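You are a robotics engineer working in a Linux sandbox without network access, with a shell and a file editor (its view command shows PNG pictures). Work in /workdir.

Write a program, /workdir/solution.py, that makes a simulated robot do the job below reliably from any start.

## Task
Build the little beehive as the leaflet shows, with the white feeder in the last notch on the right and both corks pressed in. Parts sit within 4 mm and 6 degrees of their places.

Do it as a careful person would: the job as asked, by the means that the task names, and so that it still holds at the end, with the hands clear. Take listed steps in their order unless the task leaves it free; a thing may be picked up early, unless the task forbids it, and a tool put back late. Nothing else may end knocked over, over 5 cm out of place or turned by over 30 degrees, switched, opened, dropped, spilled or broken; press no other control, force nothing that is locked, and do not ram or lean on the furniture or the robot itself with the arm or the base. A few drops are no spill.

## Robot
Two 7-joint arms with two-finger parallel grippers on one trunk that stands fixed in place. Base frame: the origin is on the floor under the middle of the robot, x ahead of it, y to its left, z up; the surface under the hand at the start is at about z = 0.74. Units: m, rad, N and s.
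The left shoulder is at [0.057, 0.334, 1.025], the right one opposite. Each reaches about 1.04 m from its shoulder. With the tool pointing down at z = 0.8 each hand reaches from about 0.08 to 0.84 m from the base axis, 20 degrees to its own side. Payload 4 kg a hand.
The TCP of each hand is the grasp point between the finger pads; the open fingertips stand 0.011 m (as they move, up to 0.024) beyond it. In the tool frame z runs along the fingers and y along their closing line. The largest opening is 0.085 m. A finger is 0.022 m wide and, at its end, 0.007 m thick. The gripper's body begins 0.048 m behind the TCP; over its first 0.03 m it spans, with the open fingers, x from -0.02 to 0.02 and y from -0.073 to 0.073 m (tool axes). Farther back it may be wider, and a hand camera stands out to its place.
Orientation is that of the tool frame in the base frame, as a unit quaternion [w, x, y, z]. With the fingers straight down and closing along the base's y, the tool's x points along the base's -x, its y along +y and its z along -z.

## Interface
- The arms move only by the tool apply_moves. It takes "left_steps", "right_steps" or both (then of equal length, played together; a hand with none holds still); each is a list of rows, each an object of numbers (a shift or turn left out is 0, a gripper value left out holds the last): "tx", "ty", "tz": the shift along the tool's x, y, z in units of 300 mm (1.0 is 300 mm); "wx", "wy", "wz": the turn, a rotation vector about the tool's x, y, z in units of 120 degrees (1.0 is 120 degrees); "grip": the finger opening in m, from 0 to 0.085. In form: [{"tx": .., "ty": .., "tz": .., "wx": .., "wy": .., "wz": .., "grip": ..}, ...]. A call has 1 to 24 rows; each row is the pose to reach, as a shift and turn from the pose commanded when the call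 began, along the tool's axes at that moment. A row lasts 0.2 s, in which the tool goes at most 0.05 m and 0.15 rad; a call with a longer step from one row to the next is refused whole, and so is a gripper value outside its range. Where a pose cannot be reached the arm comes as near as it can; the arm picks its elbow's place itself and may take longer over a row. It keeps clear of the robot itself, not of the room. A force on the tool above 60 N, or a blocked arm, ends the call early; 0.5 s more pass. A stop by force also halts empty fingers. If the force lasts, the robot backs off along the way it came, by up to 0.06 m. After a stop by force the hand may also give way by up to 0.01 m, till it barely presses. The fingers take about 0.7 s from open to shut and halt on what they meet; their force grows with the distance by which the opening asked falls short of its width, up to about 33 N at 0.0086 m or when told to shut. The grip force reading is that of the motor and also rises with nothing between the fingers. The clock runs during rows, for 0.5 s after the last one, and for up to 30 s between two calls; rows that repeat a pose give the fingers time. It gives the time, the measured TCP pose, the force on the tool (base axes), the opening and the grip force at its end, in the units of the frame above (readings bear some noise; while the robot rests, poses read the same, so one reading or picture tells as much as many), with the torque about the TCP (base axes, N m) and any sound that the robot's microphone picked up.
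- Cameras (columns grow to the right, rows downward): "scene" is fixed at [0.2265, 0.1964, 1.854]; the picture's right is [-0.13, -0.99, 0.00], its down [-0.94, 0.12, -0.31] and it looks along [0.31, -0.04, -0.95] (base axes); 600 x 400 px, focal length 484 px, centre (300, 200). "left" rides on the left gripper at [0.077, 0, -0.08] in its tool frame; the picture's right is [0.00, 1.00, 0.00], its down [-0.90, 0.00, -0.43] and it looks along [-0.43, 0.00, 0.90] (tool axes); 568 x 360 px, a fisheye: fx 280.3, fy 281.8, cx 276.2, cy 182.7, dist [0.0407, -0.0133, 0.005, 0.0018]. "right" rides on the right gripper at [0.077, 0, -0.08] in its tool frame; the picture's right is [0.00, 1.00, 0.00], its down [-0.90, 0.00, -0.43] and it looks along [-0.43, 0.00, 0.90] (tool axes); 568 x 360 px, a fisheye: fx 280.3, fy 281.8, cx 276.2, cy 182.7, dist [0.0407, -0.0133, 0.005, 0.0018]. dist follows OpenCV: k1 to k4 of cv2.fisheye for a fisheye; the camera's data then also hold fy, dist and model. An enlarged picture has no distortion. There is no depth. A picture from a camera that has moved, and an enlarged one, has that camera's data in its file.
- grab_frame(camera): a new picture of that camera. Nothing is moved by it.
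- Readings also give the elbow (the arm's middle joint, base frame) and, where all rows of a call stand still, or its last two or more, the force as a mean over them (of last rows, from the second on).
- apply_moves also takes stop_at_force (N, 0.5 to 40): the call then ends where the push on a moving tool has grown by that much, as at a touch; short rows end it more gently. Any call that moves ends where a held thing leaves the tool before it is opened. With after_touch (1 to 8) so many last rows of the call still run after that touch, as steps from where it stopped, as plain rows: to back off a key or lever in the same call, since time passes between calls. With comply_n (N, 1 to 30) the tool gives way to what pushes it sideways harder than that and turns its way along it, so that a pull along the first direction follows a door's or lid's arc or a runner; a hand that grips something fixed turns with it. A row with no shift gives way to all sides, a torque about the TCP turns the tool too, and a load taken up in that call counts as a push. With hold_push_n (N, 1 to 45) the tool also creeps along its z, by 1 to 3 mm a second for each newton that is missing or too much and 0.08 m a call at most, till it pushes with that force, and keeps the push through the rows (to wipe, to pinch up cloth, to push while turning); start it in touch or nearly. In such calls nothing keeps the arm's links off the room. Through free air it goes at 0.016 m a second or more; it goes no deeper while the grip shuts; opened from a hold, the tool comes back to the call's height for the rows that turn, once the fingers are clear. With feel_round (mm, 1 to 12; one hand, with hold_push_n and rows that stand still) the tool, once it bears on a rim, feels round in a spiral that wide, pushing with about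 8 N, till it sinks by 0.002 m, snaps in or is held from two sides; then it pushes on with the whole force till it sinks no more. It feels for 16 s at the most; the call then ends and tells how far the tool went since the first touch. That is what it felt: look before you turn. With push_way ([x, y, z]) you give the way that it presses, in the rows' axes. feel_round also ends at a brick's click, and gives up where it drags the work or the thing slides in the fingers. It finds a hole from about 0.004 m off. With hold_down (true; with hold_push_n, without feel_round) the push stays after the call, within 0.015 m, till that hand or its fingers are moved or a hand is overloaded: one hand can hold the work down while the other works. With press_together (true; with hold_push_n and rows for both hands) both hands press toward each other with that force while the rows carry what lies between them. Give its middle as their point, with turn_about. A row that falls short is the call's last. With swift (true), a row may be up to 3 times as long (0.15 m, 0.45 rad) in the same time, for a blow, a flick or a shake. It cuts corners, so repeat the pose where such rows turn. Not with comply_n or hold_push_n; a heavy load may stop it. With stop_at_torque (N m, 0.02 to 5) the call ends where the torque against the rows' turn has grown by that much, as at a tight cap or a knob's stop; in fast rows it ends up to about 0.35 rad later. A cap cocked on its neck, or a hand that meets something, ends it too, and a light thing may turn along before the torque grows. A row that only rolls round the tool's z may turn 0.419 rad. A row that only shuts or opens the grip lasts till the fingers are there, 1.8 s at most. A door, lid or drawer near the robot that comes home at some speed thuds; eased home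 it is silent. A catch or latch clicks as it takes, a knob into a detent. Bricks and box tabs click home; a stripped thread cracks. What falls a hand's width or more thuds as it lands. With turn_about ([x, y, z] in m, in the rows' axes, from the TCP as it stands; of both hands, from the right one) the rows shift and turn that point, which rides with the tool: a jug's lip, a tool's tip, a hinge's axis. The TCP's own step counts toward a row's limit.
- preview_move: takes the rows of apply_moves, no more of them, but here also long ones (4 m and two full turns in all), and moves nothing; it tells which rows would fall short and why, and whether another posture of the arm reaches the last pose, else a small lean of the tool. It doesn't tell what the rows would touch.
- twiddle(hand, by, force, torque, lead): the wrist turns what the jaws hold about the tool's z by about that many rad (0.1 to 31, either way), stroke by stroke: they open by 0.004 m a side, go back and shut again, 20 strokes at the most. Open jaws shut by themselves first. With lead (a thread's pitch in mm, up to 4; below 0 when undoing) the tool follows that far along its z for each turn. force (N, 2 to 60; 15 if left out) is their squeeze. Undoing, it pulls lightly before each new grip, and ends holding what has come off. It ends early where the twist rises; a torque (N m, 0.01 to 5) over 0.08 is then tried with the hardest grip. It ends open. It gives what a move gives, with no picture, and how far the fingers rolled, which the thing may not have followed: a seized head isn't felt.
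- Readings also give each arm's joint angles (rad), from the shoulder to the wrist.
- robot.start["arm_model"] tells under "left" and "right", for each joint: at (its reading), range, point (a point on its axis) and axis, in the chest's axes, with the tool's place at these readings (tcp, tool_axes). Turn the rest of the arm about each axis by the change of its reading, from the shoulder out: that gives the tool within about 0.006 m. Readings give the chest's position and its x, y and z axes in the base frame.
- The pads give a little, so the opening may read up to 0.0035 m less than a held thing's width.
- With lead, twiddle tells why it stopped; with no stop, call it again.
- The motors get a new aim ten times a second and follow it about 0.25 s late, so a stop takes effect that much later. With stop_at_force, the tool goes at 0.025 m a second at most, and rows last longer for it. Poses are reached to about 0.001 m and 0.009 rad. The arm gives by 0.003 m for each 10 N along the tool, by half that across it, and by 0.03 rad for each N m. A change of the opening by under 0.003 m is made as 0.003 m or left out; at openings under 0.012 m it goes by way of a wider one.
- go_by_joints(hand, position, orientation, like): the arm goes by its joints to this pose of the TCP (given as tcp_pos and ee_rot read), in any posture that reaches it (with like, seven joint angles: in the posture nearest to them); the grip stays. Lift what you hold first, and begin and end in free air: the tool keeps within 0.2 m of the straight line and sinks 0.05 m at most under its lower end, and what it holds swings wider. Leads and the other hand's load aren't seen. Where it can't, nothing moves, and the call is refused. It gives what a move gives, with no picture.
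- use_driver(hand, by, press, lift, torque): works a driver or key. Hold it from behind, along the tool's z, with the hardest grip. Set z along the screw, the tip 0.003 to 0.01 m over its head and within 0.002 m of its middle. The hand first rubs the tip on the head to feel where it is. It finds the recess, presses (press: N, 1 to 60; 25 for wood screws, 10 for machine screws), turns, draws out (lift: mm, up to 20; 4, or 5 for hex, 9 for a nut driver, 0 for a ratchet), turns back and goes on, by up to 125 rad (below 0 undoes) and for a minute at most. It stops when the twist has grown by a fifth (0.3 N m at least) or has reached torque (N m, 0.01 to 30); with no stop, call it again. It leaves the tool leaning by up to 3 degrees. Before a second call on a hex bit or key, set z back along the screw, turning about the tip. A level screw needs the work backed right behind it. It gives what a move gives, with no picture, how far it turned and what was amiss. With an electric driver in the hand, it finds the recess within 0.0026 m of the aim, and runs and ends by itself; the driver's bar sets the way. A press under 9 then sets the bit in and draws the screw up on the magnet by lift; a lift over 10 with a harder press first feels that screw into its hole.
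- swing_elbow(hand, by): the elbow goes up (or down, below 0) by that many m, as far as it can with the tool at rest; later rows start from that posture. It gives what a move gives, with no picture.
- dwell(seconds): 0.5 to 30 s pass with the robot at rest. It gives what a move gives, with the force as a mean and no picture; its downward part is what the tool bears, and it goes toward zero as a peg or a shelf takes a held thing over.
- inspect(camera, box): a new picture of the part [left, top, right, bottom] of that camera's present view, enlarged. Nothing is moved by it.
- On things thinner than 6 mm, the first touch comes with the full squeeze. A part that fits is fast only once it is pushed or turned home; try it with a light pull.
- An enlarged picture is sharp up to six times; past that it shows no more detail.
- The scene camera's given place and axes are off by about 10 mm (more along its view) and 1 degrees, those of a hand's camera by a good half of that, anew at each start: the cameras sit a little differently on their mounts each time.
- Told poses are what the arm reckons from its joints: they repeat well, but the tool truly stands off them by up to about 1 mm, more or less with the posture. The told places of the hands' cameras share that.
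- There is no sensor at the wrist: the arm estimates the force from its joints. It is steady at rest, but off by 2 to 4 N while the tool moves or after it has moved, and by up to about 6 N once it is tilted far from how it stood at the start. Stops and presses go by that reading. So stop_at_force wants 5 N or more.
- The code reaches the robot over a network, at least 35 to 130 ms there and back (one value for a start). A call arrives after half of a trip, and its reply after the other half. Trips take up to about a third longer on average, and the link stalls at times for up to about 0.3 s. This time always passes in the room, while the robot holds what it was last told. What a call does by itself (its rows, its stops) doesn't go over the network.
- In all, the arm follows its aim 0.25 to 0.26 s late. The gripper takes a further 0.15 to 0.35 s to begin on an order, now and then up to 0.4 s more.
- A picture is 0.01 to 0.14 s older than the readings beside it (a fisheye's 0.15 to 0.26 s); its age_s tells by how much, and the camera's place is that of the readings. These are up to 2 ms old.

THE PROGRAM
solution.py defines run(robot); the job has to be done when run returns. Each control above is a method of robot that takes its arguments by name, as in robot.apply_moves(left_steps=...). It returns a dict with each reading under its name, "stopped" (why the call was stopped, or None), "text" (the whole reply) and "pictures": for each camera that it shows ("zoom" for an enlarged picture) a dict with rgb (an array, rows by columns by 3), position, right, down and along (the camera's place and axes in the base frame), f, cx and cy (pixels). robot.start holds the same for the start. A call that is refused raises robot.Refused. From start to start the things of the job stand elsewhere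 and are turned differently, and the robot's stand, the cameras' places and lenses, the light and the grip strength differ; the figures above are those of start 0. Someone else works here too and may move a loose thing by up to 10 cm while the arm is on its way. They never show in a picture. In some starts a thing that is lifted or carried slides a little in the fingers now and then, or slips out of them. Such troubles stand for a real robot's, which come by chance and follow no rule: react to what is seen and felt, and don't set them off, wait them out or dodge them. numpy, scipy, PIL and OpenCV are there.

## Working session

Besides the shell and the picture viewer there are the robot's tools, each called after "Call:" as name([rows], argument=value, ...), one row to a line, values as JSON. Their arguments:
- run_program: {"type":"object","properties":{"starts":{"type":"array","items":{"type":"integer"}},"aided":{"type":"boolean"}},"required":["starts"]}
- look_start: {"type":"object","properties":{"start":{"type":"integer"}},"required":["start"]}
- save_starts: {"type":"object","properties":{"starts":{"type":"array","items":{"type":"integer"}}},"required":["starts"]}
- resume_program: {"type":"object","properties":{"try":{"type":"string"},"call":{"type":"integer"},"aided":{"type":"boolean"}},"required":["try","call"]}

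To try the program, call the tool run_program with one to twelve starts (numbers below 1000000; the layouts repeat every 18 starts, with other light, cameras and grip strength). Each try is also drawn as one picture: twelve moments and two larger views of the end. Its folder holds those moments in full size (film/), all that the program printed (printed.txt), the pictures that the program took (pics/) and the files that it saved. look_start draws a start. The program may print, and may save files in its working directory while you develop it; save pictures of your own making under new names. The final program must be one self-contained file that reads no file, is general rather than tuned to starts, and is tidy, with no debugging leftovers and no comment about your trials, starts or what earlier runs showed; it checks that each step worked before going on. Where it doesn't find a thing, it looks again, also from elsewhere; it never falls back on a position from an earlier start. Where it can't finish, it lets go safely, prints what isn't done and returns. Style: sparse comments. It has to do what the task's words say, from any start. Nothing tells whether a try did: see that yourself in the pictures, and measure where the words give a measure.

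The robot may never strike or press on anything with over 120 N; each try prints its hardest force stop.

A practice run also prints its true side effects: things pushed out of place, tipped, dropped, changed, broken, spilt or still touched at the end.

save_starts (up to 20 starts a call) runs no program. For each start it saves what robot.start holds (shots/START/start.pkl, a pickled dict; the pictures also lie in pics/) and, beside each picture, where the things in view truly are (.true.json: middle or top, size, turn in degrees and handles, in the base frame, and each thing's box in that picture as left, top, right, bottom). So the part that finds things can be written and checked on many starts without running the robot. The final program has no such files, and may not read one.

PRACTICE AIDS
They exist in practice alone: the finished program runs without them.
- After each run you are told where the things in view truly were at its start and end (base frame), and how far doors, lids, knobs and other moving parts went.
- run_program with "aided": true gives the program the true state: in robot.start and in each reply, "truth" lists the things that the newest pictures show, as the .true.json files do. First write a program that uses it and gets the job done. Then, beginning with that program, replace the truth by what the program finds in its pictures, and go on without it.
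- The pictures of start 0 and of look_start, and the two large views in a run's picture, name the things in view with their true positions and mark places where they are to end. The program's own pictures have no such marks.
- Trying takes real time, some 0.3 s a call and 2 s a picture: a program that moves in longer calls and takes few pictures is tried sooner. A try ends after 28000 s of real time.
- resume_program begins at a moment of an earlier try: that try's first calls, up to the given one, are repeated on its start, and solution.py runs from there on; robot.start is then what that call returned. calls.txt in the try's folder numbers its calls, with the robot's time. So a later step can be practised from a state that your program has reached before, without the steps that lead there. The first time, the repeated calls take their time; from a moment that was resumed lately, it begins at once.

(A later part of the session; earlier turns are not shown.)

```bash
cd /workdir; cat src/c_fit.py src/d_find.py
```

```text
# ---------------------------------------------------------------- pictures

TABLE_HUE = np.array([0.35, 0.10])
HUES = ((TOP, 0.35, 0.10), (TOP, 0.29, 0.07), (WOOD, 0.2, 0.23), (WOOD, 0.11, 0.16), (GREEN, -0.17, 0.28),
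        (YELLOW, 0.2, 0.62), (YELLOW, 0.05, 0.5), (RED, 0.62, 0.05), (WHITE, 0, 0), (OTHER, -0.3, -0.03))


def hue_of(rgb):
    logs = np.log(rgb + 6.0)
    return logs[..., :2] - logs[..., 1:]


def hue_table():
    hues = np.array(HUES)
    grid = np.stack(np.meshgrid(*[np.arange(256) / 100 - 0.8] * 2, indexing="ij"), -1)
    return hues[np.linalg.norm(grid[..., None, :] - hues[:, 1:], axis=-1).argmin(-1), 0].astype(np.uint8)


HUE_TABLE = hue_table()


def pick(image, uv, how=cv2.INTER_LINEAR):
    return cv2.remap(image, np.asarray(uv, np.float32), None, how, borderMode=cv2.BORDER_REPLICATE)


class Camera:
    """What is learnt of a camera: its true pose in its told one, and its colour cast."""

    def __init__(self):
        self.mount, self.cast = np.eye(4), np.zeros(2)

    def balance(self, images):
        pixels = np.vstack([cv2.blur(image, (5, 5))[::5, ::5].reshape(-1, 3) for image in images])
        hues, centre = hue_of(pixels[pixels.max(1) > 60].astype(float)), TABLE_HUE + [0.03, 0]
        for radius in (0.16, 0.13, 0.1, 0.08, 0.06):
            near = np.linalg.norm(hues - centre, axis=1) < radius
            if near.any():
                centre = np.median(hues[near], axis=0)
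        self.cast = centre - TABLE_HUE


class View:
    """A pinhole picture; blinds are the robot's own parts that may stand in it."""

    def __init__(self, picture, camera, blinds=()):
        self.rgb = picture["rgb"]
        self.f, self.centre = picture["f"], np.array([picture["cx"], picture["cy"]]) - 0.5
        u, _, vt = np.linalg.svd(np.array([picture["right"], picture["down"], picture["along"]]).T)
        self.told = pose(picture["position"], u @ vt)
        self.camera, self.blinds, self.slip = camera, list(blinds), np.eye(4)
        self.size = np.array(self.rgb.shape[1::-1])

    @property
    def T(self):
        return self.told @ self.camera.mount @ self.slip

    @cached_property
    def smooth(self):
        return cv2.GaussianBlur(self.rgb.astype(np.float32), (0, 0), 0.7)

    @cached_property
    def labels(self):
        soft = cv2.GaussianBlur(self.smooth, (0, 0), 0.9)
        index = np.clip((hue_of(soft) - self.camera.cast + 0.805) * 100, 0, 255).astype(np.uint8)
        labels = HUE_TABLE[index[..., 0], index[..., 1]]
        labels[soft.max(2) < 22] = OTHER
        labels[(soft[..., 1] > 243) & (soft[..., 2] > 215)] = WOOD | WHITE
        return labels

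    @cached_property
    def grain(self):
        """Edge strength and direction as a double-angle vector, sharp and blurred."""
        gx, gy = (cv2.Sobel(self.smooth, cv2.CV_32F, *d, scale=0.125) for d in ((1, 0), (0, 1)))
        field = np.dstack([(gx * gx - gy * gy).sum(2), 2 * (gx * gy).sum(2)])
        field /= np.linalg.norm(field, axis=2, keepdims=True) + 90
        return field, cv2.GaussianBlur(field, (0, 0), 2.5)

    def project(self, points):
        c = apply(inv(self.T), points)
        return c[..., :2] / np.maximum(c[..., 2:], 1e-3) * self.f + self.centre

    def within(self, uv, border=3):
        return ((uv > border) & (uv < self.size - 1 - border)).all(-1)

    def scale(self, point):
        return self.f / max(0.05, apply(inv(self.T), point)[2])

    def sees(self, points, bodies):
        eye = self.T[:3, 3]
        seen = self.within(self.project(points))
        if not seen.any():
            return seen
        middle = points.mean(0)
        spread = np.linalg.norm(points - middle, axis=1).max()
        for grow, group in ((-2e-5, bodies), (0.002, self.blinds)):
            for body in group:
                if seen.any() and segment_distance(body.middle, eye, middle) < body.shape.radius + spread:
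                    back = inv(body.T)
                    seen[seen] = ~body.shape.hides(apply(back, eye), apply(back, points[seen]), grow)
        return seen

    def cover(self, body):
        mask = np.zeros(self.rgb.shape[:2], np.uint8)
        corners = apply(body.T, body.shape.corners)
        ahead = (apply(inv(self.T), corners)[..., 2] > 0.01).all(1)
        for box in self.project(corners[ahead]):
            cv2.fillConvexPoly(mask, cv2.convexHull(box.round().astype(np.int32)), 255)
        return cv2.dilate(mask, np.ones((5, 5), np.uint8))

    def unexplained(self, bodies):
        """The labels, with 0 where the bodies or the robot account for them."""
        taken = np.zeros_like(self.labels)
        for body in bodies:
            taken |= self.cover(body) & np.uint8(np.bitwise_or.reduce(body.shape.tint) | OTHER)
        for blind in self.blinds:
            taken |= self.cover(blind)
        return self.labels * (self.labels & taken == 0)

    def tinted(self, points, tints):
        return pick(self.labels, self.project(points), cv2.INTER_NEAREST) & tints > 0

    def edges_of(self, body, others):
        """The body's edge points that this picture should show clear of other edges."""
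        points, ways = apply(body.T, body.shape.edge), body.shape.way @ body.T[:3, :3].T
        rows = np.flatnonzero(self.sees(points, [body, *others]))
        if len(rows) < 3:
            return rows[:0]
        points, ways = points[rows], ways[rows]
        uv = self.project(points)
        tangent = self.project(points + MM * ways) - uv
        length = np.linalg.norm(tangent, axis=1)
        tangent = unit(tangent)
        i, j = cKDTree(uv).query_pairs(max(4.0, 2.5 * np.median(length)), output_type="ndarray").T
        d = uv[j] - uv[i]
        close = np.abs(d[:, 0] * tangent[i, 1] - d[:, 1] * tangent[i, 0]) < 3
        close &= np.abs((tangent[i] * tangent[j]).sum(1)) > 0.9
        close &= np.linalg.norm(np.cross(points[j] - points[i], ways[i]), axis=1) > 1.4 * MM
        depth = np.linalg.norm(points - self.T[:3, 3], axis=1)
        i, j = i[close], j[close]
        blurred = length * depth / self.f < 0.2 * MM
        blurred[np.where(depth[i] - points[i, 2] > depth[j] - points[j, 2], i, j)] = True
        return rows[~blurred]

    def faces_of(self, body, others):
        points = apply(body.T, body.shape.face)
        facing = (unit(self.T[:3, 3] - points) * (body.shape.normal @ body.T[:3, :3].T)).sum(1)
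        rows = thin(np.flatnonzero(facing > 0.2), 120)
        return rows[self.sees(points[rows], [body, *others])] if len(rows) else rows

    def find_edges(self, points, ways, reach):
        """For each edge point: the picture's normal, and the offset and strength of the likeliest edge along it."""
        uv = self.project(points)
        tangent = self.project(points + MM * ways) - uv
        length = np.linalg.norm(tangent, axis=1, keepdims=True)
        normal = unit(tangent)[:, ::-1] * [-1, 1]
        tangent = unit(tangent) * np.clip(length, 0.7, 3)
        steps = np.arange(-np.ceil(reach) - 2, np.ceil(reach) + 2.5)
        grid = uv[:, None] + steps[:, None] * normal[:, None]
        profile = sum(pick(self.smooth, grid + k * tangent[:, None], cv2.INTER_CUBIC) for k in (-0.8, 0, 0.8)) / 3
        slope = np.linalg.norm(profile[:, 2:] - profile[:, :-2], axis=2) / 2
        before, here, after = slope[:, :-2], slope[:, 1:-1], slope[:, 2:]
        merit = ((here >= before) & (here > after) & (here > 3)) * np.sqrt(np.minimum(here, 30))
        merit = merit * np.exp(-(steps[2:-2] / reach) ** 2)
        best = np.arange(len(uv)), merit.argmax(1)
        bend = np.minimum(before[best] - 2 * here[best] + after[best], -1e-6)
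        offset = steps[2:-2][best[1]] + np.clip((before[best] - after[best]) / (2 * bend), -0.5, 0.5)
        return normal, offset, here[best] * (merit[best] > 0)

    def agreement(self, points, ways, blurred):
        uv = self.project(points)
        t = unit(self.project(points + MM * ways) - uv)
        g = pick(self.grain[blurred], uv)
        return g[..., 0] * (t[..., 1] ** 2 - t[..., 0] ** 2) - g[..., 1] * 2 * t[..., 0] * t[..., 1]


# ---------------------------------------------------------------- fitting shapes to pictures

def best_views(body, views, others, count):
    points = apply(body.T, thin(body.shape.face, 30))
    shares = np.array([v.sees(points, others).mean() for v in views])
    merit = shares * np.sqrt([v.scale(body.middle) for v in views])
    rays = unit(np.array([v.T[:3, 3] for v in views]) - body.middle)
    chosen = []
    while len(chosen) < count and (merit * (shares > 0.25)).max() > 0:
        k = (merit * (shares > 0.25)).argmax()
        chosen.append(views[k])
        merit *= np.minimum(1, np.linalg.norm(rays - rays[k], axis=1) / 0.35 + 0.3)
        merit[k] = 0
    return chosen


def quality(body, views, others=()):
    """How well the pictures bear out the body's edges and colours, from 0 to 1."""
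    edges, colours = [], []
    for view in views:
        rows = view.edges_of(body, others)
        if len(rows):
            points, ways = apply(body.T, body.shape.edge[rows]), body.shape.way[rows] @ body.T[:3, :3].T
            reach = max(2, 1.5 * MM * view.scale(body.middle))
            _, offset, strength = view.find_edges(points, ways, reach)
            aligned = np.clip(view.agreement(points[None], ways[None], False)[0] * 4, 0, 1)
            edges.append(aligned * (strength > 0) * np.exp(-(1.5 * offset / reach) ** 2))
        rows = view.faces_of(body, others)
        if len(rows):
            colours.append(view.tinted(apply(body.T, body.shape.face[None, rows]), body.shape.tint[rows])[0])
    if not edges or not colours:
        return 0.0
    edges = np.concatenate(edges)
    return edges.sum() / (len(edges) + 8) * min(1, np.concatenate(colours).mean() / 0.8)


def polish(body, views, others, spread, axes=np.eye(3), pivot=None, rounds=5, first=200):
    """Random search for the pose whose edges and colours agree best; spread is its range about the given axes."""
    rng = np.random.default_rng(0)
    pivot = body.middle if pivot is None else pivot
    shape, start = body.shape, body.T
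    shown = [(v, thin(v.edges_of(body, others), 90), thin(v.faces_of(body, others), 40)) for v in views]
    shown = [(v, e, f) for v, e, f in shown if len(e) and len(f)]
    if not shown:
        return
    spread = np.array(spread, float)
    elite = np.zeros((1, 6))
    for k in range(rounds):
        count = 160 if k else first
        fresh = elite[rng.integers(len(elite), size=count)] + rng.normal(size=(count, 6)) * spread * 0.5 ** k
        steps = np.vstack([elite, fresh])
        turns = Rotation.from_rotvec(steps[:, 3:] @ axes.T).as_matrix().transpose(0, 2, 1)
        shifts = (pivot + steps[:, :3] @ axes.T)[:, None]
        score = 0
        for view, e, f in shown:
            points = (apply(start, shape.edge[e]) - pivot) @ turns + shifts
            ways = shape.way[e] @ start[:3, :3].T @ turns
            tints = view.tinted((apply(start, shape.face[f]) - pivot) @ turns + shifts, shape.tint[f])
            score = score + len(e) * (view.agreement(points, ways, k < rounds - 2).mean(1) + 0.6 * tints.mean(1))
        elite = steps[np.argsort(-score)[:8]]
    body.T = nudged(start, np.r_[axes @ elite[0, :3], axes @ elite[0, 3:]], pivot)


class Belief:
    """What is known of a body before a fit: a pose, and its doubt about a pivot along given axes."""

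    def __init__(self, body, doubt, axes=np.eye(3), pivot=None, T=None):
        self.body, self.doubt, self.axes = body, np.array(doubt, float), axes
        self.T = body.T if T is None else T
        self.pivot = apply(self.T, body.shape.middle) if pivot is None else pivot

    def rows(self):
        D = self.T @ inv(self.body.T)
        weigh = np.kron(np.eye(2), self.axes.T) / self.doubt[:, None]
        return weigh, weigh @ np.r_[apply(D, self.pivot) - self.pivot, rotvec(D)]


def fit(beliefs, views, others=(), reaches=(3, 2, 1.2, 0.8, 0.8), loose=None):
    """Draws the bodies' edges onto the pictures' edges; loose gives the doubt of pictures that may move as well."""
    loose = loose or {}
    column = {id(x): 6 * k for k, x in enumerate([*beliefs, *loose])}
    bodies = [b.body for b in beliefs]
    others = [b for b in others if b not in bodies]
    size, shown = 6 * len(column), []
    for k, reach in enumerate(reaches):
        if k in (0, len(reaches) // 2):
            shown = [(b, v, v.edges_of(b.body, [x for x in bodies if x is not b.body] + others))
                     for b in beliefs for v in views]
        H, g = np.zeros((size, size)), np.zeros(size)

        def add(keys, J, r):
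            index = np.concatenate([column[id(key)] + np.arange(6) for key in keys])
            H[np.ix_(index, index)] += J.T @ J
            g[index] += J.T @ r
        for belief, view, rows in shown:
            if len(rows) < 3:
                continue
            body, C = belief.body, view.T
            points = apply(body.T, body.shape.edge[rows])
            c = apply(inv(C), points)
            pixels = max(1.8, reach * MM * view.f / np.median(c[:, 2]))
            normal, offset, strength = view.find_edges(points, body.shape.way[rows] @ body.T[:3, :3].T, pixels)
            weight = np.minimum(strength / 15, 1) / np.sqrt(1 + (offset / (0.3 * pixels)) ** 2) / (0.8 * pixels)
            local = np.c_[normal, -(normal * c[:, :2]).sum(1) / c[:, 2]] * (weight * view.f / c[:, 2])[:, None]
            world = local @ C[:3, :3].T
            J = np.c_[world, np.cross(points - belief.pivot, world)]
            if view in loose:
                add((belief, view), np.c_[J, -local, -np.cross(c, local)], weight * offset)
            else:
                add((belief,), J, weight * offset)
        for belief in beliefs:
            add((belief,), *belief.rows())
        for view, doubt in loose.items():
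            weigh = np.diag(1 / np.repeat(doubt, 3))
            add((view,), weigh, -weigh @ np.r_[view.slip[:3, 3], rotvec(view.slip)])
        step = np.linalg.solve(H, g).reshape(-1, 6)
        for belief, d in zip(beliefs, step):
            belief.body.T = nudged(belief.body.T, d, belief.pivot)
        for view, d in zip(loose, step[len(beliefs):]):
            view.slip = view.slip @ pose(d[:3], rot(d[3:]))


class ColourSpace:
    """For each cell over the table, the share of pictures that show a colour there, known bodies left aside."""

    def __init__(self, views, known, colours, cell=0.004):
        self.cell, self.origin = cell, np.array([0.1, -0.75, TABLE])
        nx, ny, nz = (np.array([1.05, 1.55, 0.18]) / cell).astype(int)
        counts = {c: np.zeros((nz, ny, nx), np.uint8) for c in colours}
        total, top = np.zeros((nz, ny, nx), np.uint8), np.zeros((ny, nx), np.uint8)
        for view in views:
            labels = view.unexplained(known)
            P = np.array([[view.f, 0, view.centre[0]], [0, view.f, view.centre[1]], [0, 0, 1]]) @ inv(view.T)[:3]
            for k in range(nz):
                H = np.c_[P[:, :2] * cell, P @ np.r_[self.origin + EZ * k * cell, 1]]
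< truncated lines 311-325 >
... self.origin + self.cell * np.c_[np.argwhere(mask)[:, ::-1], np.zeros(mask.sum())]

    def propose(self, shape, rests, count):
        """The likeliest poses of a shape; rests are the poses it may have over the origin."""
        main = np.bincount(shape.tint[shape.outward]).argmax()
        nz, ny, nx = self.share[main].shape
        likely = ndimage.maximum_filter(self.share[main].max(0) > 0.45, int(2 * shape.half.min() / self.cell) + 3)
        likely = ndimage.binary_fill_holes(likely) & (self.inland > 0)
        stride = 1 if shape.radius < 0.12 else 2
        ys, xs = (stride * a for a in np.nonzero(likely[::stride, ::stride]))
        found = []
        for rest in rests:
            rise = shape.normal @ rest[2, :3]
            usable = shape.outward & (rise > -0.3) & (apply(rest, shape.face)[:, 2] < TABLE + nz * self.cell)
            inner = thin(np.flatnonzero(usable), 160)
            outer = thin(np.flatnonzero(usable & (rise < 0.75)), 100)
            points = apply(rest, np.vstack([(shape.face - 0.001 * shape.normal)[inner],
                                            (shape.face + 0.009 * shape.normal)[outer]]))
            cells = np.round((points - EZ * TABLE) / self.cell).astype(int)
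            offsets = (np.clip(cells[:, 2], 0, nz - 1) * ny + cells[:, 1]) * nx + cells[:, 0]
            tints = np.r_[shape.tint[inner], [main] * len(outer)]
            weights = np.r_[np.full(len(inner), 1 / len(inner)), np.full(len(outer), -0.7 / len(outer))]
            spots = ys * nx + xs
            for step, kept in ((12, 2500), (4, 400), (1, 150)):
                score = sum(weights[r] * self.share[tints[r]].take(spots + offsets[r], mode="clip")
                            for r in range(0, len(offsets), step))
                order = np.argsort(-score)[:kept]
                spots, score = spots[order], score[order]
            found += [(merit, spot % nx, spot // nx, rest) for merit, spot in zip(score, spots) if merit > 0.12]
        poses, middles = [], np.full((1, 3), 9.0)
        for _, x, y, rest in sorted(found, key=lambda f: -f[0])[:6000]:
            T = shifted(rest, np.r_[self.origin[:2] + self.cell * np.array([x, y]), 0])
            if np.linalg.norm(middles - apply(T, shape.middle), axis=1).min() > max(0.02, 0.25 * shape.radius):
                poses.append(T)
                middles = np.vstack([middles, apply(T, shape.middle)])
                if len(poses) == count:
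                    break
        return poses


# ---------------------------------------------------------------- finding the things

COUNTS = {"floor": 1, "roof": 1, "screen": 1, "stand": 1, "feeder": 1, "frame": 5, "front": 1, "rack": 1, "back": 1,
          "side": 2, "strip": 1, "gate": 1, "post": 4, "cork": 2}
WALLS, HANGERS, FIXTURES = ("side", "back", "front"), ("frame", "feeder"), ("stand", "rack", "strip")
HOLDS = [*(("stand", kind, at(x, 0, 96)) for kind in HANGERS for x in range(-100, 101, 40)),
         *(("rack", kind, at(0, y, 6)) for kind in WALLS for y in (-75, -25, 25, 75)),
         *(("strip", "post", at(x, 0, 30)) for x in STRIP_SOCKETS),
         ("strip", "gate", at(STRIP_SLOT - 1.55, 0, 8, PI / 2))]
LEVEL = (0.005, 0.005, 0.001, 0.004, 0.004, 0.05)
FREE = (0.005, 0.005, 0.005, 0.08, 0.08, 0.08)
SEEN, SURE = 0.48, 0.66


def spins(count, span=2 * PI, tilt=(0, 0, 0)):
    return [rot(EZ * span * k / count) @ rot(tilt) for k in range(count)]


def resting(shape, rotations, height=0):
    return [pose(np.r_[-(R @ shape.middle)[:2], TABLE + height * MM - (shape.corners @ R[2]).min()], R) for R in rotations]


def usual_rests(kind, shape):
    rotations = {"post": spins(6, PI / 2) + spins(30, PI, EX * PI / 2), "cork": spins(1), "floor": spins(90),
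                 "gate": spins(24, tilt=-EX * PI / 2) + spins(24, tilt=EX * 1.29) + spins(24, tilt=EY * PI / 2),
                 "stand": spins(90)}.get(kind, spins(45, PI))
    return resting(shape, rotations, 6 if kind in WALLS else 16 if kind in HANGERS else 0)


def odd_rests(kind, shape):
    if kind not in ("post", "gate"):
        return []
    leans = [R @ roll for tilt in np.arange(0.17, 1.6, 0.17) for R in spins(int(30 * np.sin(tilt)), tilt=EX * tilt)
             for roll in (spins(2, PI / 2) if kind == "post" else spins(2))]
    return resting(shape, leans) + resting(shape, spins(30, tilt=EX * PI / 2), DECK)


def guesses(kind, known):
    """Poses that follow from a known holder, or from the things in it."""
    return ([b.T @ T for holder, part, T in HOLDS if part == kind for b in known if b.kind == holder]
            + [pose([*(b.T @ inv(T))[:2, 3], TABLE], rot(EZ * yaw_of(b.T)))
               for holder, part, T in HOLDS if holder == kind != "strip" for b in known if b.kind == part])


def look_alikes(body):
    """Poses in which the body has much the same outline."""
    def about(R, *point):
        return at(*point) @ pose(R=R) @ inv(at(*point))
    flip = rot(EX * PI)
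    if body.kind == "post":
        turns = [F @ pose(R=R) for F in (np.eye(4), about(flip, 0, 0, 60), about(flip, 0, 0, 53)) for R in spins(4)]
    elif body.kind == "gate":
        turns = [about(F @ R, 0, -1.5, 34) for F in (np.eye(3), flip) for R in spins(2)]
    else:
        turns = [pose(R=R) for R in spins(2 if body.kind in ("floor", "front", "strip", "stand") else 1)]
    return [shifted(body.T @ T, EZ * (body.bottom - body.put(body.T @ T).bottom)) for T in turns]


def belief_in(body, free=False):
    if free:
        return Belief(body, FREE)
    if body.kind in WALLS:
        return Belief(body, (0.005, 0.005, 0.001, 0.08, 0.004, 0.05), body.T[:3, :3], body.T[:3, 3])
    return Belief(body, (0.005, 0.005, 0.001, 0.02, 0.02, 0.08) if body.kind in ("post", "gate") else LEVEL)


def nearby(body, others, far=0.12):
    return [b for b in others if b is not body and norm(b.middle - body.middle) < b.shape.radius + body.shape.radius + far]


def telltale(body, views, others):
    """How well the pictures bear out the one feature that tells the body's front from its back."""
    rows = body.shape.tint == {"floor": YELLOW, "front": METAL}.get(body.kind, 0)
    if not rows.any():
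        return 0.0
    points, tint = apply(body.T, body.shape.face[rows]), body.shape.tint[rows]
    votes = np.concatenate([v.tinted(points[None], tint)[0][v.sees(points, [body, *others])] for v in views])
    return (votes - 0.3).sum() / (len(votes) + 10)


def settle(body, views, others, wide=1.0, free=False):
    """Brings a rough pose onto the pictures, and picks the best of its look-alikes."""
    near = nearby(body, others)
    views = best_views(body, views, near, 5)
    shift, swing = wide * max(0.004, 0.06 * body.shape.radius), wide * np.clip(0.006 / body.shape.radius, 0.05, 0.15)
    axes, spread = rot(EZ * yaw_of(body.T)), np.array([shift, shift, 0, 0.07 * (body.kind in WALLS), 0, swing])
    if free:
        axes, spread = body.T[:3, :3], np.array([shift, shift, shift, swing, swing, 0.25])
    elif body.kind == "post" and body.T[2, 2] > 0.9:
        spread[5] = 0.25
    twist = 0.07 * EX if body.kind in WALLS else 0.5 * EZ if spread[5] == 0.25 else None
    trials = []
    for start in [body.T] if twist is None else [body.T, body.T @ turn(twist), body.T @ turn(-twist)]:
        if any(trial.quality > SURE + 0.06 for trial in trials):
            break
        rough = body.put(start)
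        polish(rough, views, near, spread, axes, first=900)
        poses = look_alikes(rough) if quality(rough, views, near) > 0.2 else []
        for trial in map(body.put, poses):
            if len(poses) > 1:
                polish(trial, views, near, 0.4 * spread, axes, rounds=3)
            fit([belief_in(trial, free)], views, near, (2.5, 1.5, 1.2))
            trial.quality = quality(trial, views, near)
            trials.append(trial)
    best = max(trials, key=lambda t: t.quality + 0.4 * telltale(t, views, near), default=body.put(body.T))
    body.T, body.quality = best.T, best.quality
    return body


def absent(body, views, others):
    """Whether the pictures show other colours where the body should be."""
    votes = [view.tinted(apply(body.T, body.shape.face[None, rows]), body.shape.tint[rows])[0]
             for view in views for rows in [view.faces_of(body, others)] if len(rows) > 15]
    return bool(votes) and np.concatenate(votes).mean() < 0.5


def clashes(body, others):
    points = apply(body.T, thin(body.shape.face - 0.002 * body.shape.normal, 150))
    for other in nearby(body, others, 0):
        local = apply(inv(other.T), points)
        alike = other.kind == body.kind or {other.kind, body.kind} <= {*WALLS} or {other.kind, body.kind} <= {*HANGERS}
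        if alike and (np.abs(local - other.shape.middle) < other.shape.half).all(1).mean() > 0.15:
            return True
        if other.shape.inside(local).mean() > 0.15:
            return True
    return body.bottom < TABLE - 0.005


def search(kind, count, views, known, shape=None):
    """Finds up to count more things of a kind among the known ones."""
    shape, trials = shape or SHAPES[kind], []

    def chosen(least):
        found = []
        for trial in sorted(trials, key=lambda t: -t.quality):
            if trial.quality > least and len(found) < count and not clashes(trial, found):
                found.append(trial)
        return found

    def attempt(poses, wide=1.0, free=False):
        for T in poses:
            trial, others = Body(kind, T, shape), known + chosen(SURE)
            if len(chosen(SURE)) < count and not clashes(trial, others if wide < 1 else chosen(SURE)):
                if not clashes(settle(trial, views, others, wide, free), others):
                    trials.append(trial)
    attempt(guesses(kind, known), 0.6)
    for rests in (usual_rests(kind, shape), odd_rests(kind, shape)):
        if rests and len(chosen(SURE)) < count:
            space = ColourSpace(views, known + chosen(SURE), set(shape.tint.tolist()))
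            attempt(space.propose(shape, rests, 2 * (count - len(chosen(SURE))) + 3), free=len(rests) > 200)
    note("search", kind, [round(float(t.quality), 2) for t in trials if t.quality])  # DEV
    return chosen(SEEN)


def align(views, known):
    """Evens out the arms' small errors between the pictures."""
    sure = [belief_in(b) for b in known if b.quality > SEEN and b.kind not in ("post", "gate")]
    fit(sure, views, known, (3, 2, 1.5, 1.2), {view: (0.0015, 0.003) for view in views})


def search_all(views, known):
    """Adds what the pictures show of the missing things to the known ones."""
    def missing(kind):
        return COUNTS[kind] - sum(b.kind == kind for b in known)
    for kind in [*COUNTS, "rack", "stand", *WALLS, *HANGERS]:
        if kind == "stand" and missing(kind) and missing("frame") == 5 and missing("feeder"):
            hung = [Body("frame" if x < 100 else "feeder", at(x, 0, 96)) for x in range(-100, 101, 40)]
            load = [Body(kind, np.eye(4)), *hung]
            for stand in search(kind, 1, views, known, Group(load)):
                carry(load, stand.T)
                known += load
                for body in hung:
                    if settle(body, views, known, 0.3).quality < SEEN:
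                        known.remove(body)
        if kind in ("front", "gate"):
            align(views, known)
        if missing(kind):
            known += search(kind, missing(kind), views, known)


def survey_ground(views, known):
    """Blocks round whatever else stands on or behind the table, and spots well inside the table's rim."""
    space = ColourSpace(views, known, {TOP, ANY}, 0.008)
    solid = ((space.share[TOP] < 0.1) & (space.share[ANY] > 0.5))[:4].all(0) & (space.inland > 0)
    for body in known:
        local = apply(inv(body.T), space.spots(solid)) - body.shape.middle
        solid[solid] = (np.abs(local) > body.shape.half + 0.015).any(1)
    patches, count = ndimage.label(ndimage.binary_opening(solid, np.ones((4, 4))))
    boxes = block(OTHER, (space.spots(space.inland > 0)[:, 0].max() / MM + 10, 1400), 1000, (0, 350))
    for k in range(count):
        x, y, _ = space.spots(patches == k + 1).T / MM
        if np.ptp(y) < 250:
            boxes += block(OTHER, (x.min() - 15, x.max() + 15), (y.min() - 15, y.max() + 15), (0, 150))
            continue
        # The wide one is the leaflet, which leans back.
        for row, step in itertools.product(np.arange(y.min(), y.max() + 30, 60), range(5)):
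            foot = x[np.abs(y - row) < 40].min()
            boxes += block(OTHER, (foot + 30 * step, 1400), around(row, 30), (0, 55 * (step + 1)))
    lattice = np.zeros(solid.shape, bool)
    lattice[::4, ::4] = True
    return Body("clutter", pose(EZ * TABLE), Shape(boxes, pitch=0)), space.spots(lattice & (space.inland > 0.08))


def floor_in(view, T):
    """The floor's pose in the camera's own frame, if this picture shows it well."""
    body = Body("floor", T)
    if view.sees(apply(T, thin(body.shape.face, 80)), []).mean() < 0.55:
        return None
    polish(body, [view], [], [0.009, 0.009, 0.004, 0, 0, 0.03], rounds=6, first=900)
    fit([Belief(body, [0.02] * 6)], [view], reaches=(4, 3, 2, 1.5, 1, 1))
    return inv(view.T) @ body.T if quality(body, [view]) > 0.55 else None


def find_floor(views):
    """A rough pose of the floor, from pictures whose cameras are not yet calibrated."""
    for T in ColourSpace(views, [], {WOOD, YELLOW}).propose(SHAPES["floor"], usual_rests("floor", SHAPES["floor"]), 3):
        for view in best_views(Body("floor", T), views, [], 3):
            seen = floor_in(view, T)
            if seen is not None:
                return max(look_alikes(Body("floor", view.T @ seen)), key=lambda P: telltale(Body("floor", P), views, []))
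    return None


def calibrate(camera, rolled, others, floor):
    """Learns the camera's mount from pictures of the floor; those in rolled differ only by a roll of the wrist."""
    rolled, others = ([(v.told, T) for v in group for T in [floor_in(v, floor)] if T is not None]
                      for group in (rolled, others))
    if len(rolled) < 2:
        return None

    def unpack(x):
        return (pose(x[:3], rot(x[3:6])), pose([x[6], x[7], TABLE], rot(EZ * x[8])), pose(x[9:12], rot(x[12:])))

    def misfit(x):
        mount, place, sag = unpack(x)
        errors = [x[:6] / 0.01, x[9:] / np.repeat([0.001, 0.003], 3)]
        for group, seen_at, doubt in ((rolled, place @ sag, (0.0002, 0.0015)), (others, place, (0.0015, 0.004))):
            for told, T in group:
                D = inv(seen_at) @ told @ mount @ T
                errors.append(np.r_[D[:3, 3], rotvec(D)] / np.repeat(doubt, 3))
        return np.concatenate(errors)
    start = np.r_[np.zeros(6), floor[:2, 3], yaw_of(floor), np.zeros(6)]
    result = least_squares(misfit, start, loss="soft_l1", x_scale=0.001)
    camera.mount, place, _ = unpack(result.x)
    note("calibrated", len(rolled), len(others), (result.x * 1000).round(1), result.fun.std().round(2))  # DEV
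    return place
```

```bash
cd /workdir; cat src/e_arm.py src/f_bench.py
```

```text
# ---------------------------------------------------------------- the arms

ZOOM = [101, 75, 451, 275]
TOUCH = 7.0


class Trouble(Exception):
    """A step did not work as planned."""


def clearance(points, slack, bodies, far=0.06):
    """The least distance from the points, each less its slack, to the bodies."""
    middle = points.mean(0)
    spread = np.linalg.norm(points - middle, axis=1).max() + slack.max()
    for body in bodies:
        if norm(body.middle - middle) < spread + body.shape.radius + far:
            local = apply(inv(body.T), points)
            near = (np.abs(local - body.shape.middle) < body.shape.half + max(far, 0) + slack[:, None]).all(1)
            if near.any():
                far = min(far, (body.shape.distance(local[near]) - slack[near]).min())
    return far


def room(body, bodies, far=0.06):
    return clearance(apply(body.T, body.shape.skin), body.shape.slack, bodies, far)


def backed(T, far):
    return shifted(T, -far * T[:3, 2])


def between(A, B, share):
    return pose(A[:3, 3] + share * (B[:3, 3] - A[:3, 3]), A[:3, :3] @ rot(share * rotvec(inv(A) @ B)))


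def limb(a, b):
    z = unit(b - a)
    x = unit(np.cross(EY + 0.01 * EX, z))
    return Body("arm", pose(a, np.c_[x, np.cross(z, x), z]), Shape(block(OTHER, 52, 52, (-50, norm(b - a) / MM + 50)), pitch=0))


class Arm:
    def __init__(self, robot, readings, name):
        self.robot, self.readings, self.name = robot, readings, name
        self.side, self.camera = 1 if name == "left" else -1, Camera()
        model = readings["arm_model"][name]
        chest = pose(readings["chest position"], np.array(readings["chest axes"]).T)
        self.limits, self.zero = np.array(model["range"]), np.array(model["at"])
        self.points = apply(chest, np.array(model["point"]))
        self.axes = unit(np.array(model["axis"]) @ chest[:3, :3].T)
        self.tool = chest @ pose(model["tcp"], rot(rotvec(np.array(model["tool_axes"]).T)))
        self.upright, points, axes = self.forward(np.zeros(7))
        self.signs = np.sign(axes.sum(1))
        self.shoulder = np.r_[points[0, :2], points[1, 2]]
        self.offset = self.upright[1, 3] - self.shoulder[1]
        self.lengths = np.diff([points[1, 2], points[3, 2], points[5, 2], self.upright[2, 3]])
        self.column = limb(self.shoulder - 0.3 * EZ, self.shoulder)

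    @property
    def pose(self):
        w, *xyz = self.readings[f"{self.name}_ee_rot"]
        return pose(self.readings[f"{self.name}_tcp_pos"], Rotation.from_quat([*xyz, w]).as_matrix())

    @property
    def joints(self):
        return np.array(self.readings[f"{self.name}_joint angles"])

    @property
    def opening(self):
        return self.readings[f"{self.name}_opening"]

    @property
    def force(self):
        return np.array(self.readings[f"{self.name}_contact_force"])

    def forward(self, q):
        T, points, axes = np.eye(4), [], []
        for point, axis, angle in zip(self.points, self.axes, q - self.zero):
            points.append(apply(T, point))
            axes.append(T[:3, :3] @ axis)
            R = rot(axis * angle)
            T = T @ pose(point - R @ point, R)
        return T @ self.tool, np.array(points), np.array(axes)

    def solve(self, T, joints=7):
        """The joint angles for a tool pose with the elbow up, or None if one of the first so many is out of range."""
        upper, fore, hand = self.lengths
        x, y, z = T[:3, 3] - hand * T[:3, 2] - self.shoulder
        out = np.sqrt(max(x * x + y * y - self.offset ** 2, 0))
        bend = np.arccos(np.clip((out * out + z * z - upper ** 2 - fore ** 2) / (2 * upper * fore), -1, 1))
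        if out < 0.1 or not 0.3 < bend < self.limits[3, 1] - 0.06:
            return None
        heading = np.arctan2(y, x) - np.arctan2(self.offset, out)
        lean = np.arctan2(out, z) - np.arctan2(fore * np.sin(bend), upper + fore * np.cos(bend))
        M = rot(-EY * (lean + bend)) @ rot(-EZ * heading) @ T[:3, :3] @ self.upright[:3, :3].T
        sign = -1 if M[0, 2] < -0.7 * abs(M[1, 2]) else 1
        q = self.signs * [heading, lean, 0, bend, np.arctan2(sign * M[1, 2], sign * M[0, 2]),
                          sign * np.arccos(np.clip(M[2, 2], -1, 1)), np.arctan2(sign * M[2, 1], -sign * M[2, 0])]
        return q if ((q > self.limits[:, 0] + 0.06) & (q < self.limits[:, 1] - 0.06))[:joints].all() else None

    def facing(self, point, tilt):
        """The tool's axes with the fingers down, leaning away from the shoulder toward a point."""
        return rot(EZ * np.arctan2(*(point - self.shoulder)[1::-1])) @ rot(EX * PI) @ rot(EY * tilt)

    def bodies(self, q):
        T, points, _ = self.forward(q)
        return [limb(points[1], points[3]), limb(points[3], points[5]), hand_at(T, 0.085)]

    @property
    def rest(self):
        return np.array([1.25 * self.side * self.signs[0], 0, 0, 1.7, 0, 1.44, np.clip(self.joints[6], -1.6, 1.6)])

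    def call(self, control, **arguments):
        reply = getattr(self.robot, control)(**arguments)
        self.readings.update(reply)
        trace(self, control, arguments, reply)  # DEV
        return reply

    def move(self, *poses, pace=0.045, **options):
        """Goes straight from pose to pose; tells whether nothing stopped it."""
        way = [self.pose]
        for T in poses:
            start, (far, angle) = way[-1], gap(way[-1], T)
            if far > 0.6:
                raise Trouble("too far for a straight move")
            count = int(max(far / pace, angle / 0.13)) + 1
            way += [between(start, T, (k + 1) / count) for k in range(count)]
        for k in range(0, len(way) - 1, 24):
            steps = [inv(way[k]) @ T for T in way[k + 1:k + 25]]
            rows = [dict(zip(("tx", "ty", "tz", "wx", "wy", "wz"), np.r_[D[:3, 3] / 0.3, rotvec(D) * 1.5 / PI].tolist()))
                    for D in steps]
            if self.call("apply_moves", **{f"{self.name}_steps": rows}, **options)["stopped"]:
                return False
        return True

    def feel(self, *poses, pace=0.005, force=TOUCH):
        return self.move(*poses, pace=pace, stop_at_force=force)

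    def grip(self, opening):
        self.call("apply_moves", **{f"{self.name}_steps": [{"grip": float(np.clip(opening, 0, 0.085))}]})

    def swing(self, goal):
        start = self.joints
        legs = int(np.max(np.abs(goal - start) / [1.0, 1.2, 1.2, 1.5, 1.3, 1.3, 7])) + 1
        for k in range(legs):
            way = [start + (goal - start) * (k + share) / legs for share in np.linspace(0.1, 1, 10)]
            T = self.forward(way[-1])[0]
            *xyz, w = Rotation.from_matrix(T[:3, :3]).as_quat().tolist()
            try:
                free = not self.call("go_by_joints", hand=self.name, position=T[:3, 3].tolist(), orientation=[w, *xyz],
                                     like=way[-1].tolist())["stopped"]
            except self.robot.Refused:
                note("REFUSED", way[-1])  # DEV
                free = self.move(*(self.forward(q)[0] for q in way))
            if not free:
                raise Trouble("the arm was stopped on its way")

    def travel(self, goal, obstacles, load=None):
        """Goes up, over and down to a pose; load is the held body, posed in the tool's frame."""
        carried = [b for b in (hand_at(np.eye(4), self.opening), load) if b]

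        def free(T):
            return min(room(b.put(T @ b.T), obstacles) for b in carried)

        def height(T):
            return max(0.025, min(b.put(T @ b.T).bottom for b in carried) - TABLE - 0.11)

        def exits(T, q, joints):
            inward, least = unit((self.shoulder - T[:3, 3]) * [1, 1, 0]), min(free(T) - 0.004, 0.015)
            found, low = [(0, T, q)], self.solve(T, 0)
            for rise in (0.035, 0.07, 0.11, 0.16, 0.22):
                for pull in (0, 0.03, 0.06, 0.1, 0.15):
                    up = shifted(T, rise * EZ + pull * inward)
                    high = self.solve(up, joints)
                    if high is not None and all(free(between(T, up, s)) > least for s in (0.2, 0.4, 0.7, 1)):
                        step = high[:4] - (q if low is None else low)[:4]
                        near = q + np.r_[step, 0, -(step[1] + step[3]) * np.cos(q[4]), 0]
                        found.append((rise + pull, up, high if joints == 7 else near))
                        break
            return found
        start, end, best = self.pose, self.solve(goal), None
        if end is None:
            raise Trouble("out of reach")
        far, angle = gap(start, goal)
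        if far < 0.15 and angle < 0.5 and np.abs(end - self.joints).max() < 1:
            if all(free(between(start, goal, s)) > 0.015 for s in np.linspace(0.1, 0.9, 7)):
                best = (1, start, None, None)
        routes = [] if best else itertools.product(exits(start, self.joints, 4), exits(goal, end, 7))
        for (_, up, a), (_, _, b) in sorted(routes, key=lambda r: r[0][0] + r[1][0]):
            least = 1
            for q in np.linspace(a, b, int(np.abs((b - a) * [20, 20, 10, 12, 8, 10, 4]).max()) + 2):
                T = self.forward(q)[0]
                least = min(least, height(T), free(T))
                if best and least <= best[0]:
                    break
            else:
                best = (least, up, a, b)
                if least > 0.05:
                    break
        if not best or best[0] < 0.012:
            raise Trouble("no free way for the arm")
        _, up, _, over = best
        if gap(start, up)[0] > MM and not self.move(up):
            raise Trouble("the arm was stopped on its way")
        if over is not None:
            self.swing(over)
        if max(gap(self.pose, goal) / np.array([0.003, 0.02])) > 1 and not self.move(goal):
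            raise Trouble("the arm was stopped on its way")

    def look(self, blinds=()):
        time.sleep(0.3)
        picture = self.call("inspect", camera=self.name, box=ZOOM)["pictures"]["zoom"]
        return View(picture, self.camera, [hand_at(self.pose, self.opening, False), *blinds])


# ---------------------------------------------------------------- the bench

LOOKOUTS = {"left": ((0.2, 0.62), (0.5, 0.62), (0.74, 0.52), (0.76, 0.28), (0.52, 0.4), (0.33, 0.36), (0.22, 0.12),
                     (0.42, 0.08), (0.62, 0.12)),
            "right": ((0.28, -0.54), (0.56, -0.5), (0.46, -0.3), (0.28, -0.16), (0.66, -0.14))}
TABLE_TOP = Body("table", pose(EZ * TABLE), Shape(block(OTHER, (-300, 1300), 1000, (-100, 0)), pitch=0))
OPEN = 0.085


class Bench:
    """The two arms, and what their cameras have shown of the things on the table."""

    def __init__(self, robot):
        readings = dict(robot.start)
        self.arms = [Arm(robot, readings, name) for name in HANDS]
        self.things, self.hive, self.spots = [], [], []
        self.clutter = TABLE_TOP.put(pose(EZ * (TABLE + 0.16)))

    def other(self, arm):
        return self.arms[arm is self.arms[0]]

    def loose(self, kind):
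        return [b for b in self.things if b.kind == kind and b not in self.hive]

    def without(self, *bodies):
        return [b for b in self.things if b not in bodies]

    def robot_parts(self, arm):
        other = self.other(arm)
        return [arm.column, other.column, *other.bodies(other.rest)]

    def park(self, arm):
        if np.abs(arm.joints - arm.rest)[:6].max() > 0.45:
            arm.travel(arm.forward(arm.rest)[0], [TABLE_TOP, self.clutter, *self.things])

    def go(self, arm, T, part=None):
        self.park(self.other(arm))
        load = part and part.put(inv(arm.pose) @ part.T)
        arm.travel(T, [TABLE_TOP, self.clutter, *self.robot_parts(arm), *self.without(part)], load)

    def look(self, arm):
        return arm.look(self.other(arm).bodies(self.other(arm).joints))

    def look_from(self, arm, spots):
        views = []
        for spot in spots:
            eye = np.array([*spot, 1.2])
            R = arm.facing(eye, 0.35)
            T = pose(eye - R @ [0.077, 0, -0.08], R)
            if arm.solve(T) is not None and room(hand_at(T, OPEN), [self.clutter, *self.robot_parts(arm)]) > 0.04:
                self.go(arm, T)
                views.append(self.look(arm))
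        return views

    def rolled_views(self, arm, floor):
        R = arm.facing(floor[:3, 3], 0.25)
        q = arm.solve(pose(floor[:3, 3] - 0.25 * R[:, 2], R))
        views = []
        for q[6] in (2.1, 0.7, -0.7, -2.1):
            self.go(arm, arm.forward(q)[0])
            views.append(self.look(arm))
        return views

    def survey(self):
        """Calibrates both cameras on the floor and finds everything on the table."""
        views, floor = [], None
        for arm in self.arms:
            for shift in ((0, 0), (0.04, -0.06), (-0.03, 0.06)):
                own = self.look_from(arm, np.add(LOOKOUTS[arm.name], shift))
                arm.camera.balance([v.rgb for v in own])
                floor = find_floor(own) if floor is None else floor
                rolled = [] if floor is None else self.rolled_views(arm, floor)
                floor = calibrate(arm.camera, rolled, own, floor) if rolled else None
                keep("camera", arm.name, arm.camera.mount, arm.camera.cast, floor)  # DEV
                if floor is not None:
                    break
            else:
                raise Trouble("the floor was not found")
            views += own + rolled
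        search_all(views, self.things)
        self.hive = self.loose("floor")
        if self.missing():
            views = self.recount(views=views)
        self.clutter, self.spots = survey_ground(views, self.things)
        keep("ground", list(zip(self.clutter.shape.lo, self.clutter.shape.hi, self.clutter.shape.colours)), self.spots)  # DEV

    def missing(self):
        return [kind for kind, count in COUNTS.items() if sum(b.kind == kind for b in self.things) < count]

    def forget_absent(self, views):
        """Drops the loose things that the pictures show not to be where they were."""
        gone = [b for b in self.without(*self.hive) if absent(b, views, self.without(b))]
        note("absent", [b.kind for b in gone]) if gone else None  # DEV
        self.things = self.without(*gone)
        return gone

    def find_hive(self, views):
        if not self.hive:
            return
        whole, rest = joined(self.hive), self.without(*self.hive)
        if absent(whole, views, rest) or len(best_views(whole, views, rest, 3)) == 3:
            found = [whole] if settle(whole, views, rest).quality > SEEN else search("floor", 1, views, rest, whole.shape)
            if found:
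                carry(self.hive, found[0].T)

    def measure_hive(self, arm, tool):
        """Measures the hive with an empty hand, for a part that will hide it."""
        self.go(arm, backed(tool, 0.04))
        whole = joined(self.hive)
        if settle(whole, [self.look(arm)], self.without(*self.hive), 0.3).quality < SEEN - 0.1:
            self.recount(whole.middle)
            raise Trouble("the hive is not where it was")
        note("hive", whole.quality, *shown(whole.T, self.hive[0].T))  # DEV
        carry(self.hive, whole.T)

    def recount(self, near=None, views=()):
        """Looks anew for what has moved or is missing: round a point first, then from all over."""
        rounds = [[(arm, np.add(LOOKOUTS[arm.name], shift)) for arm in self.arms] for shift in ((0.04, 0.07), (-0.04, -0.07))]
        if near is not None:
            ring = near[:2] + np.array([(-0.16, 0), (-0.03, 0.14), (0.1, 0.02), (-0.03, -0.14), (-0.02, 0)])
            rounds.insert(0, [(self.arms[int(near[1] < -0.05)], ring)])
        views = list(views)
        for arm, spots in itertools.chain(*rounds):
            views += self.look_from(arm, spots)
            self.forget_absent(views)
            self.find_hive(views)
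            search_all(views, self.things)
            self.hive = self.hive or self.loose("floor")
            note("recount", self.missing())  # DEV
            if not self.missing():
                break
        return views
```

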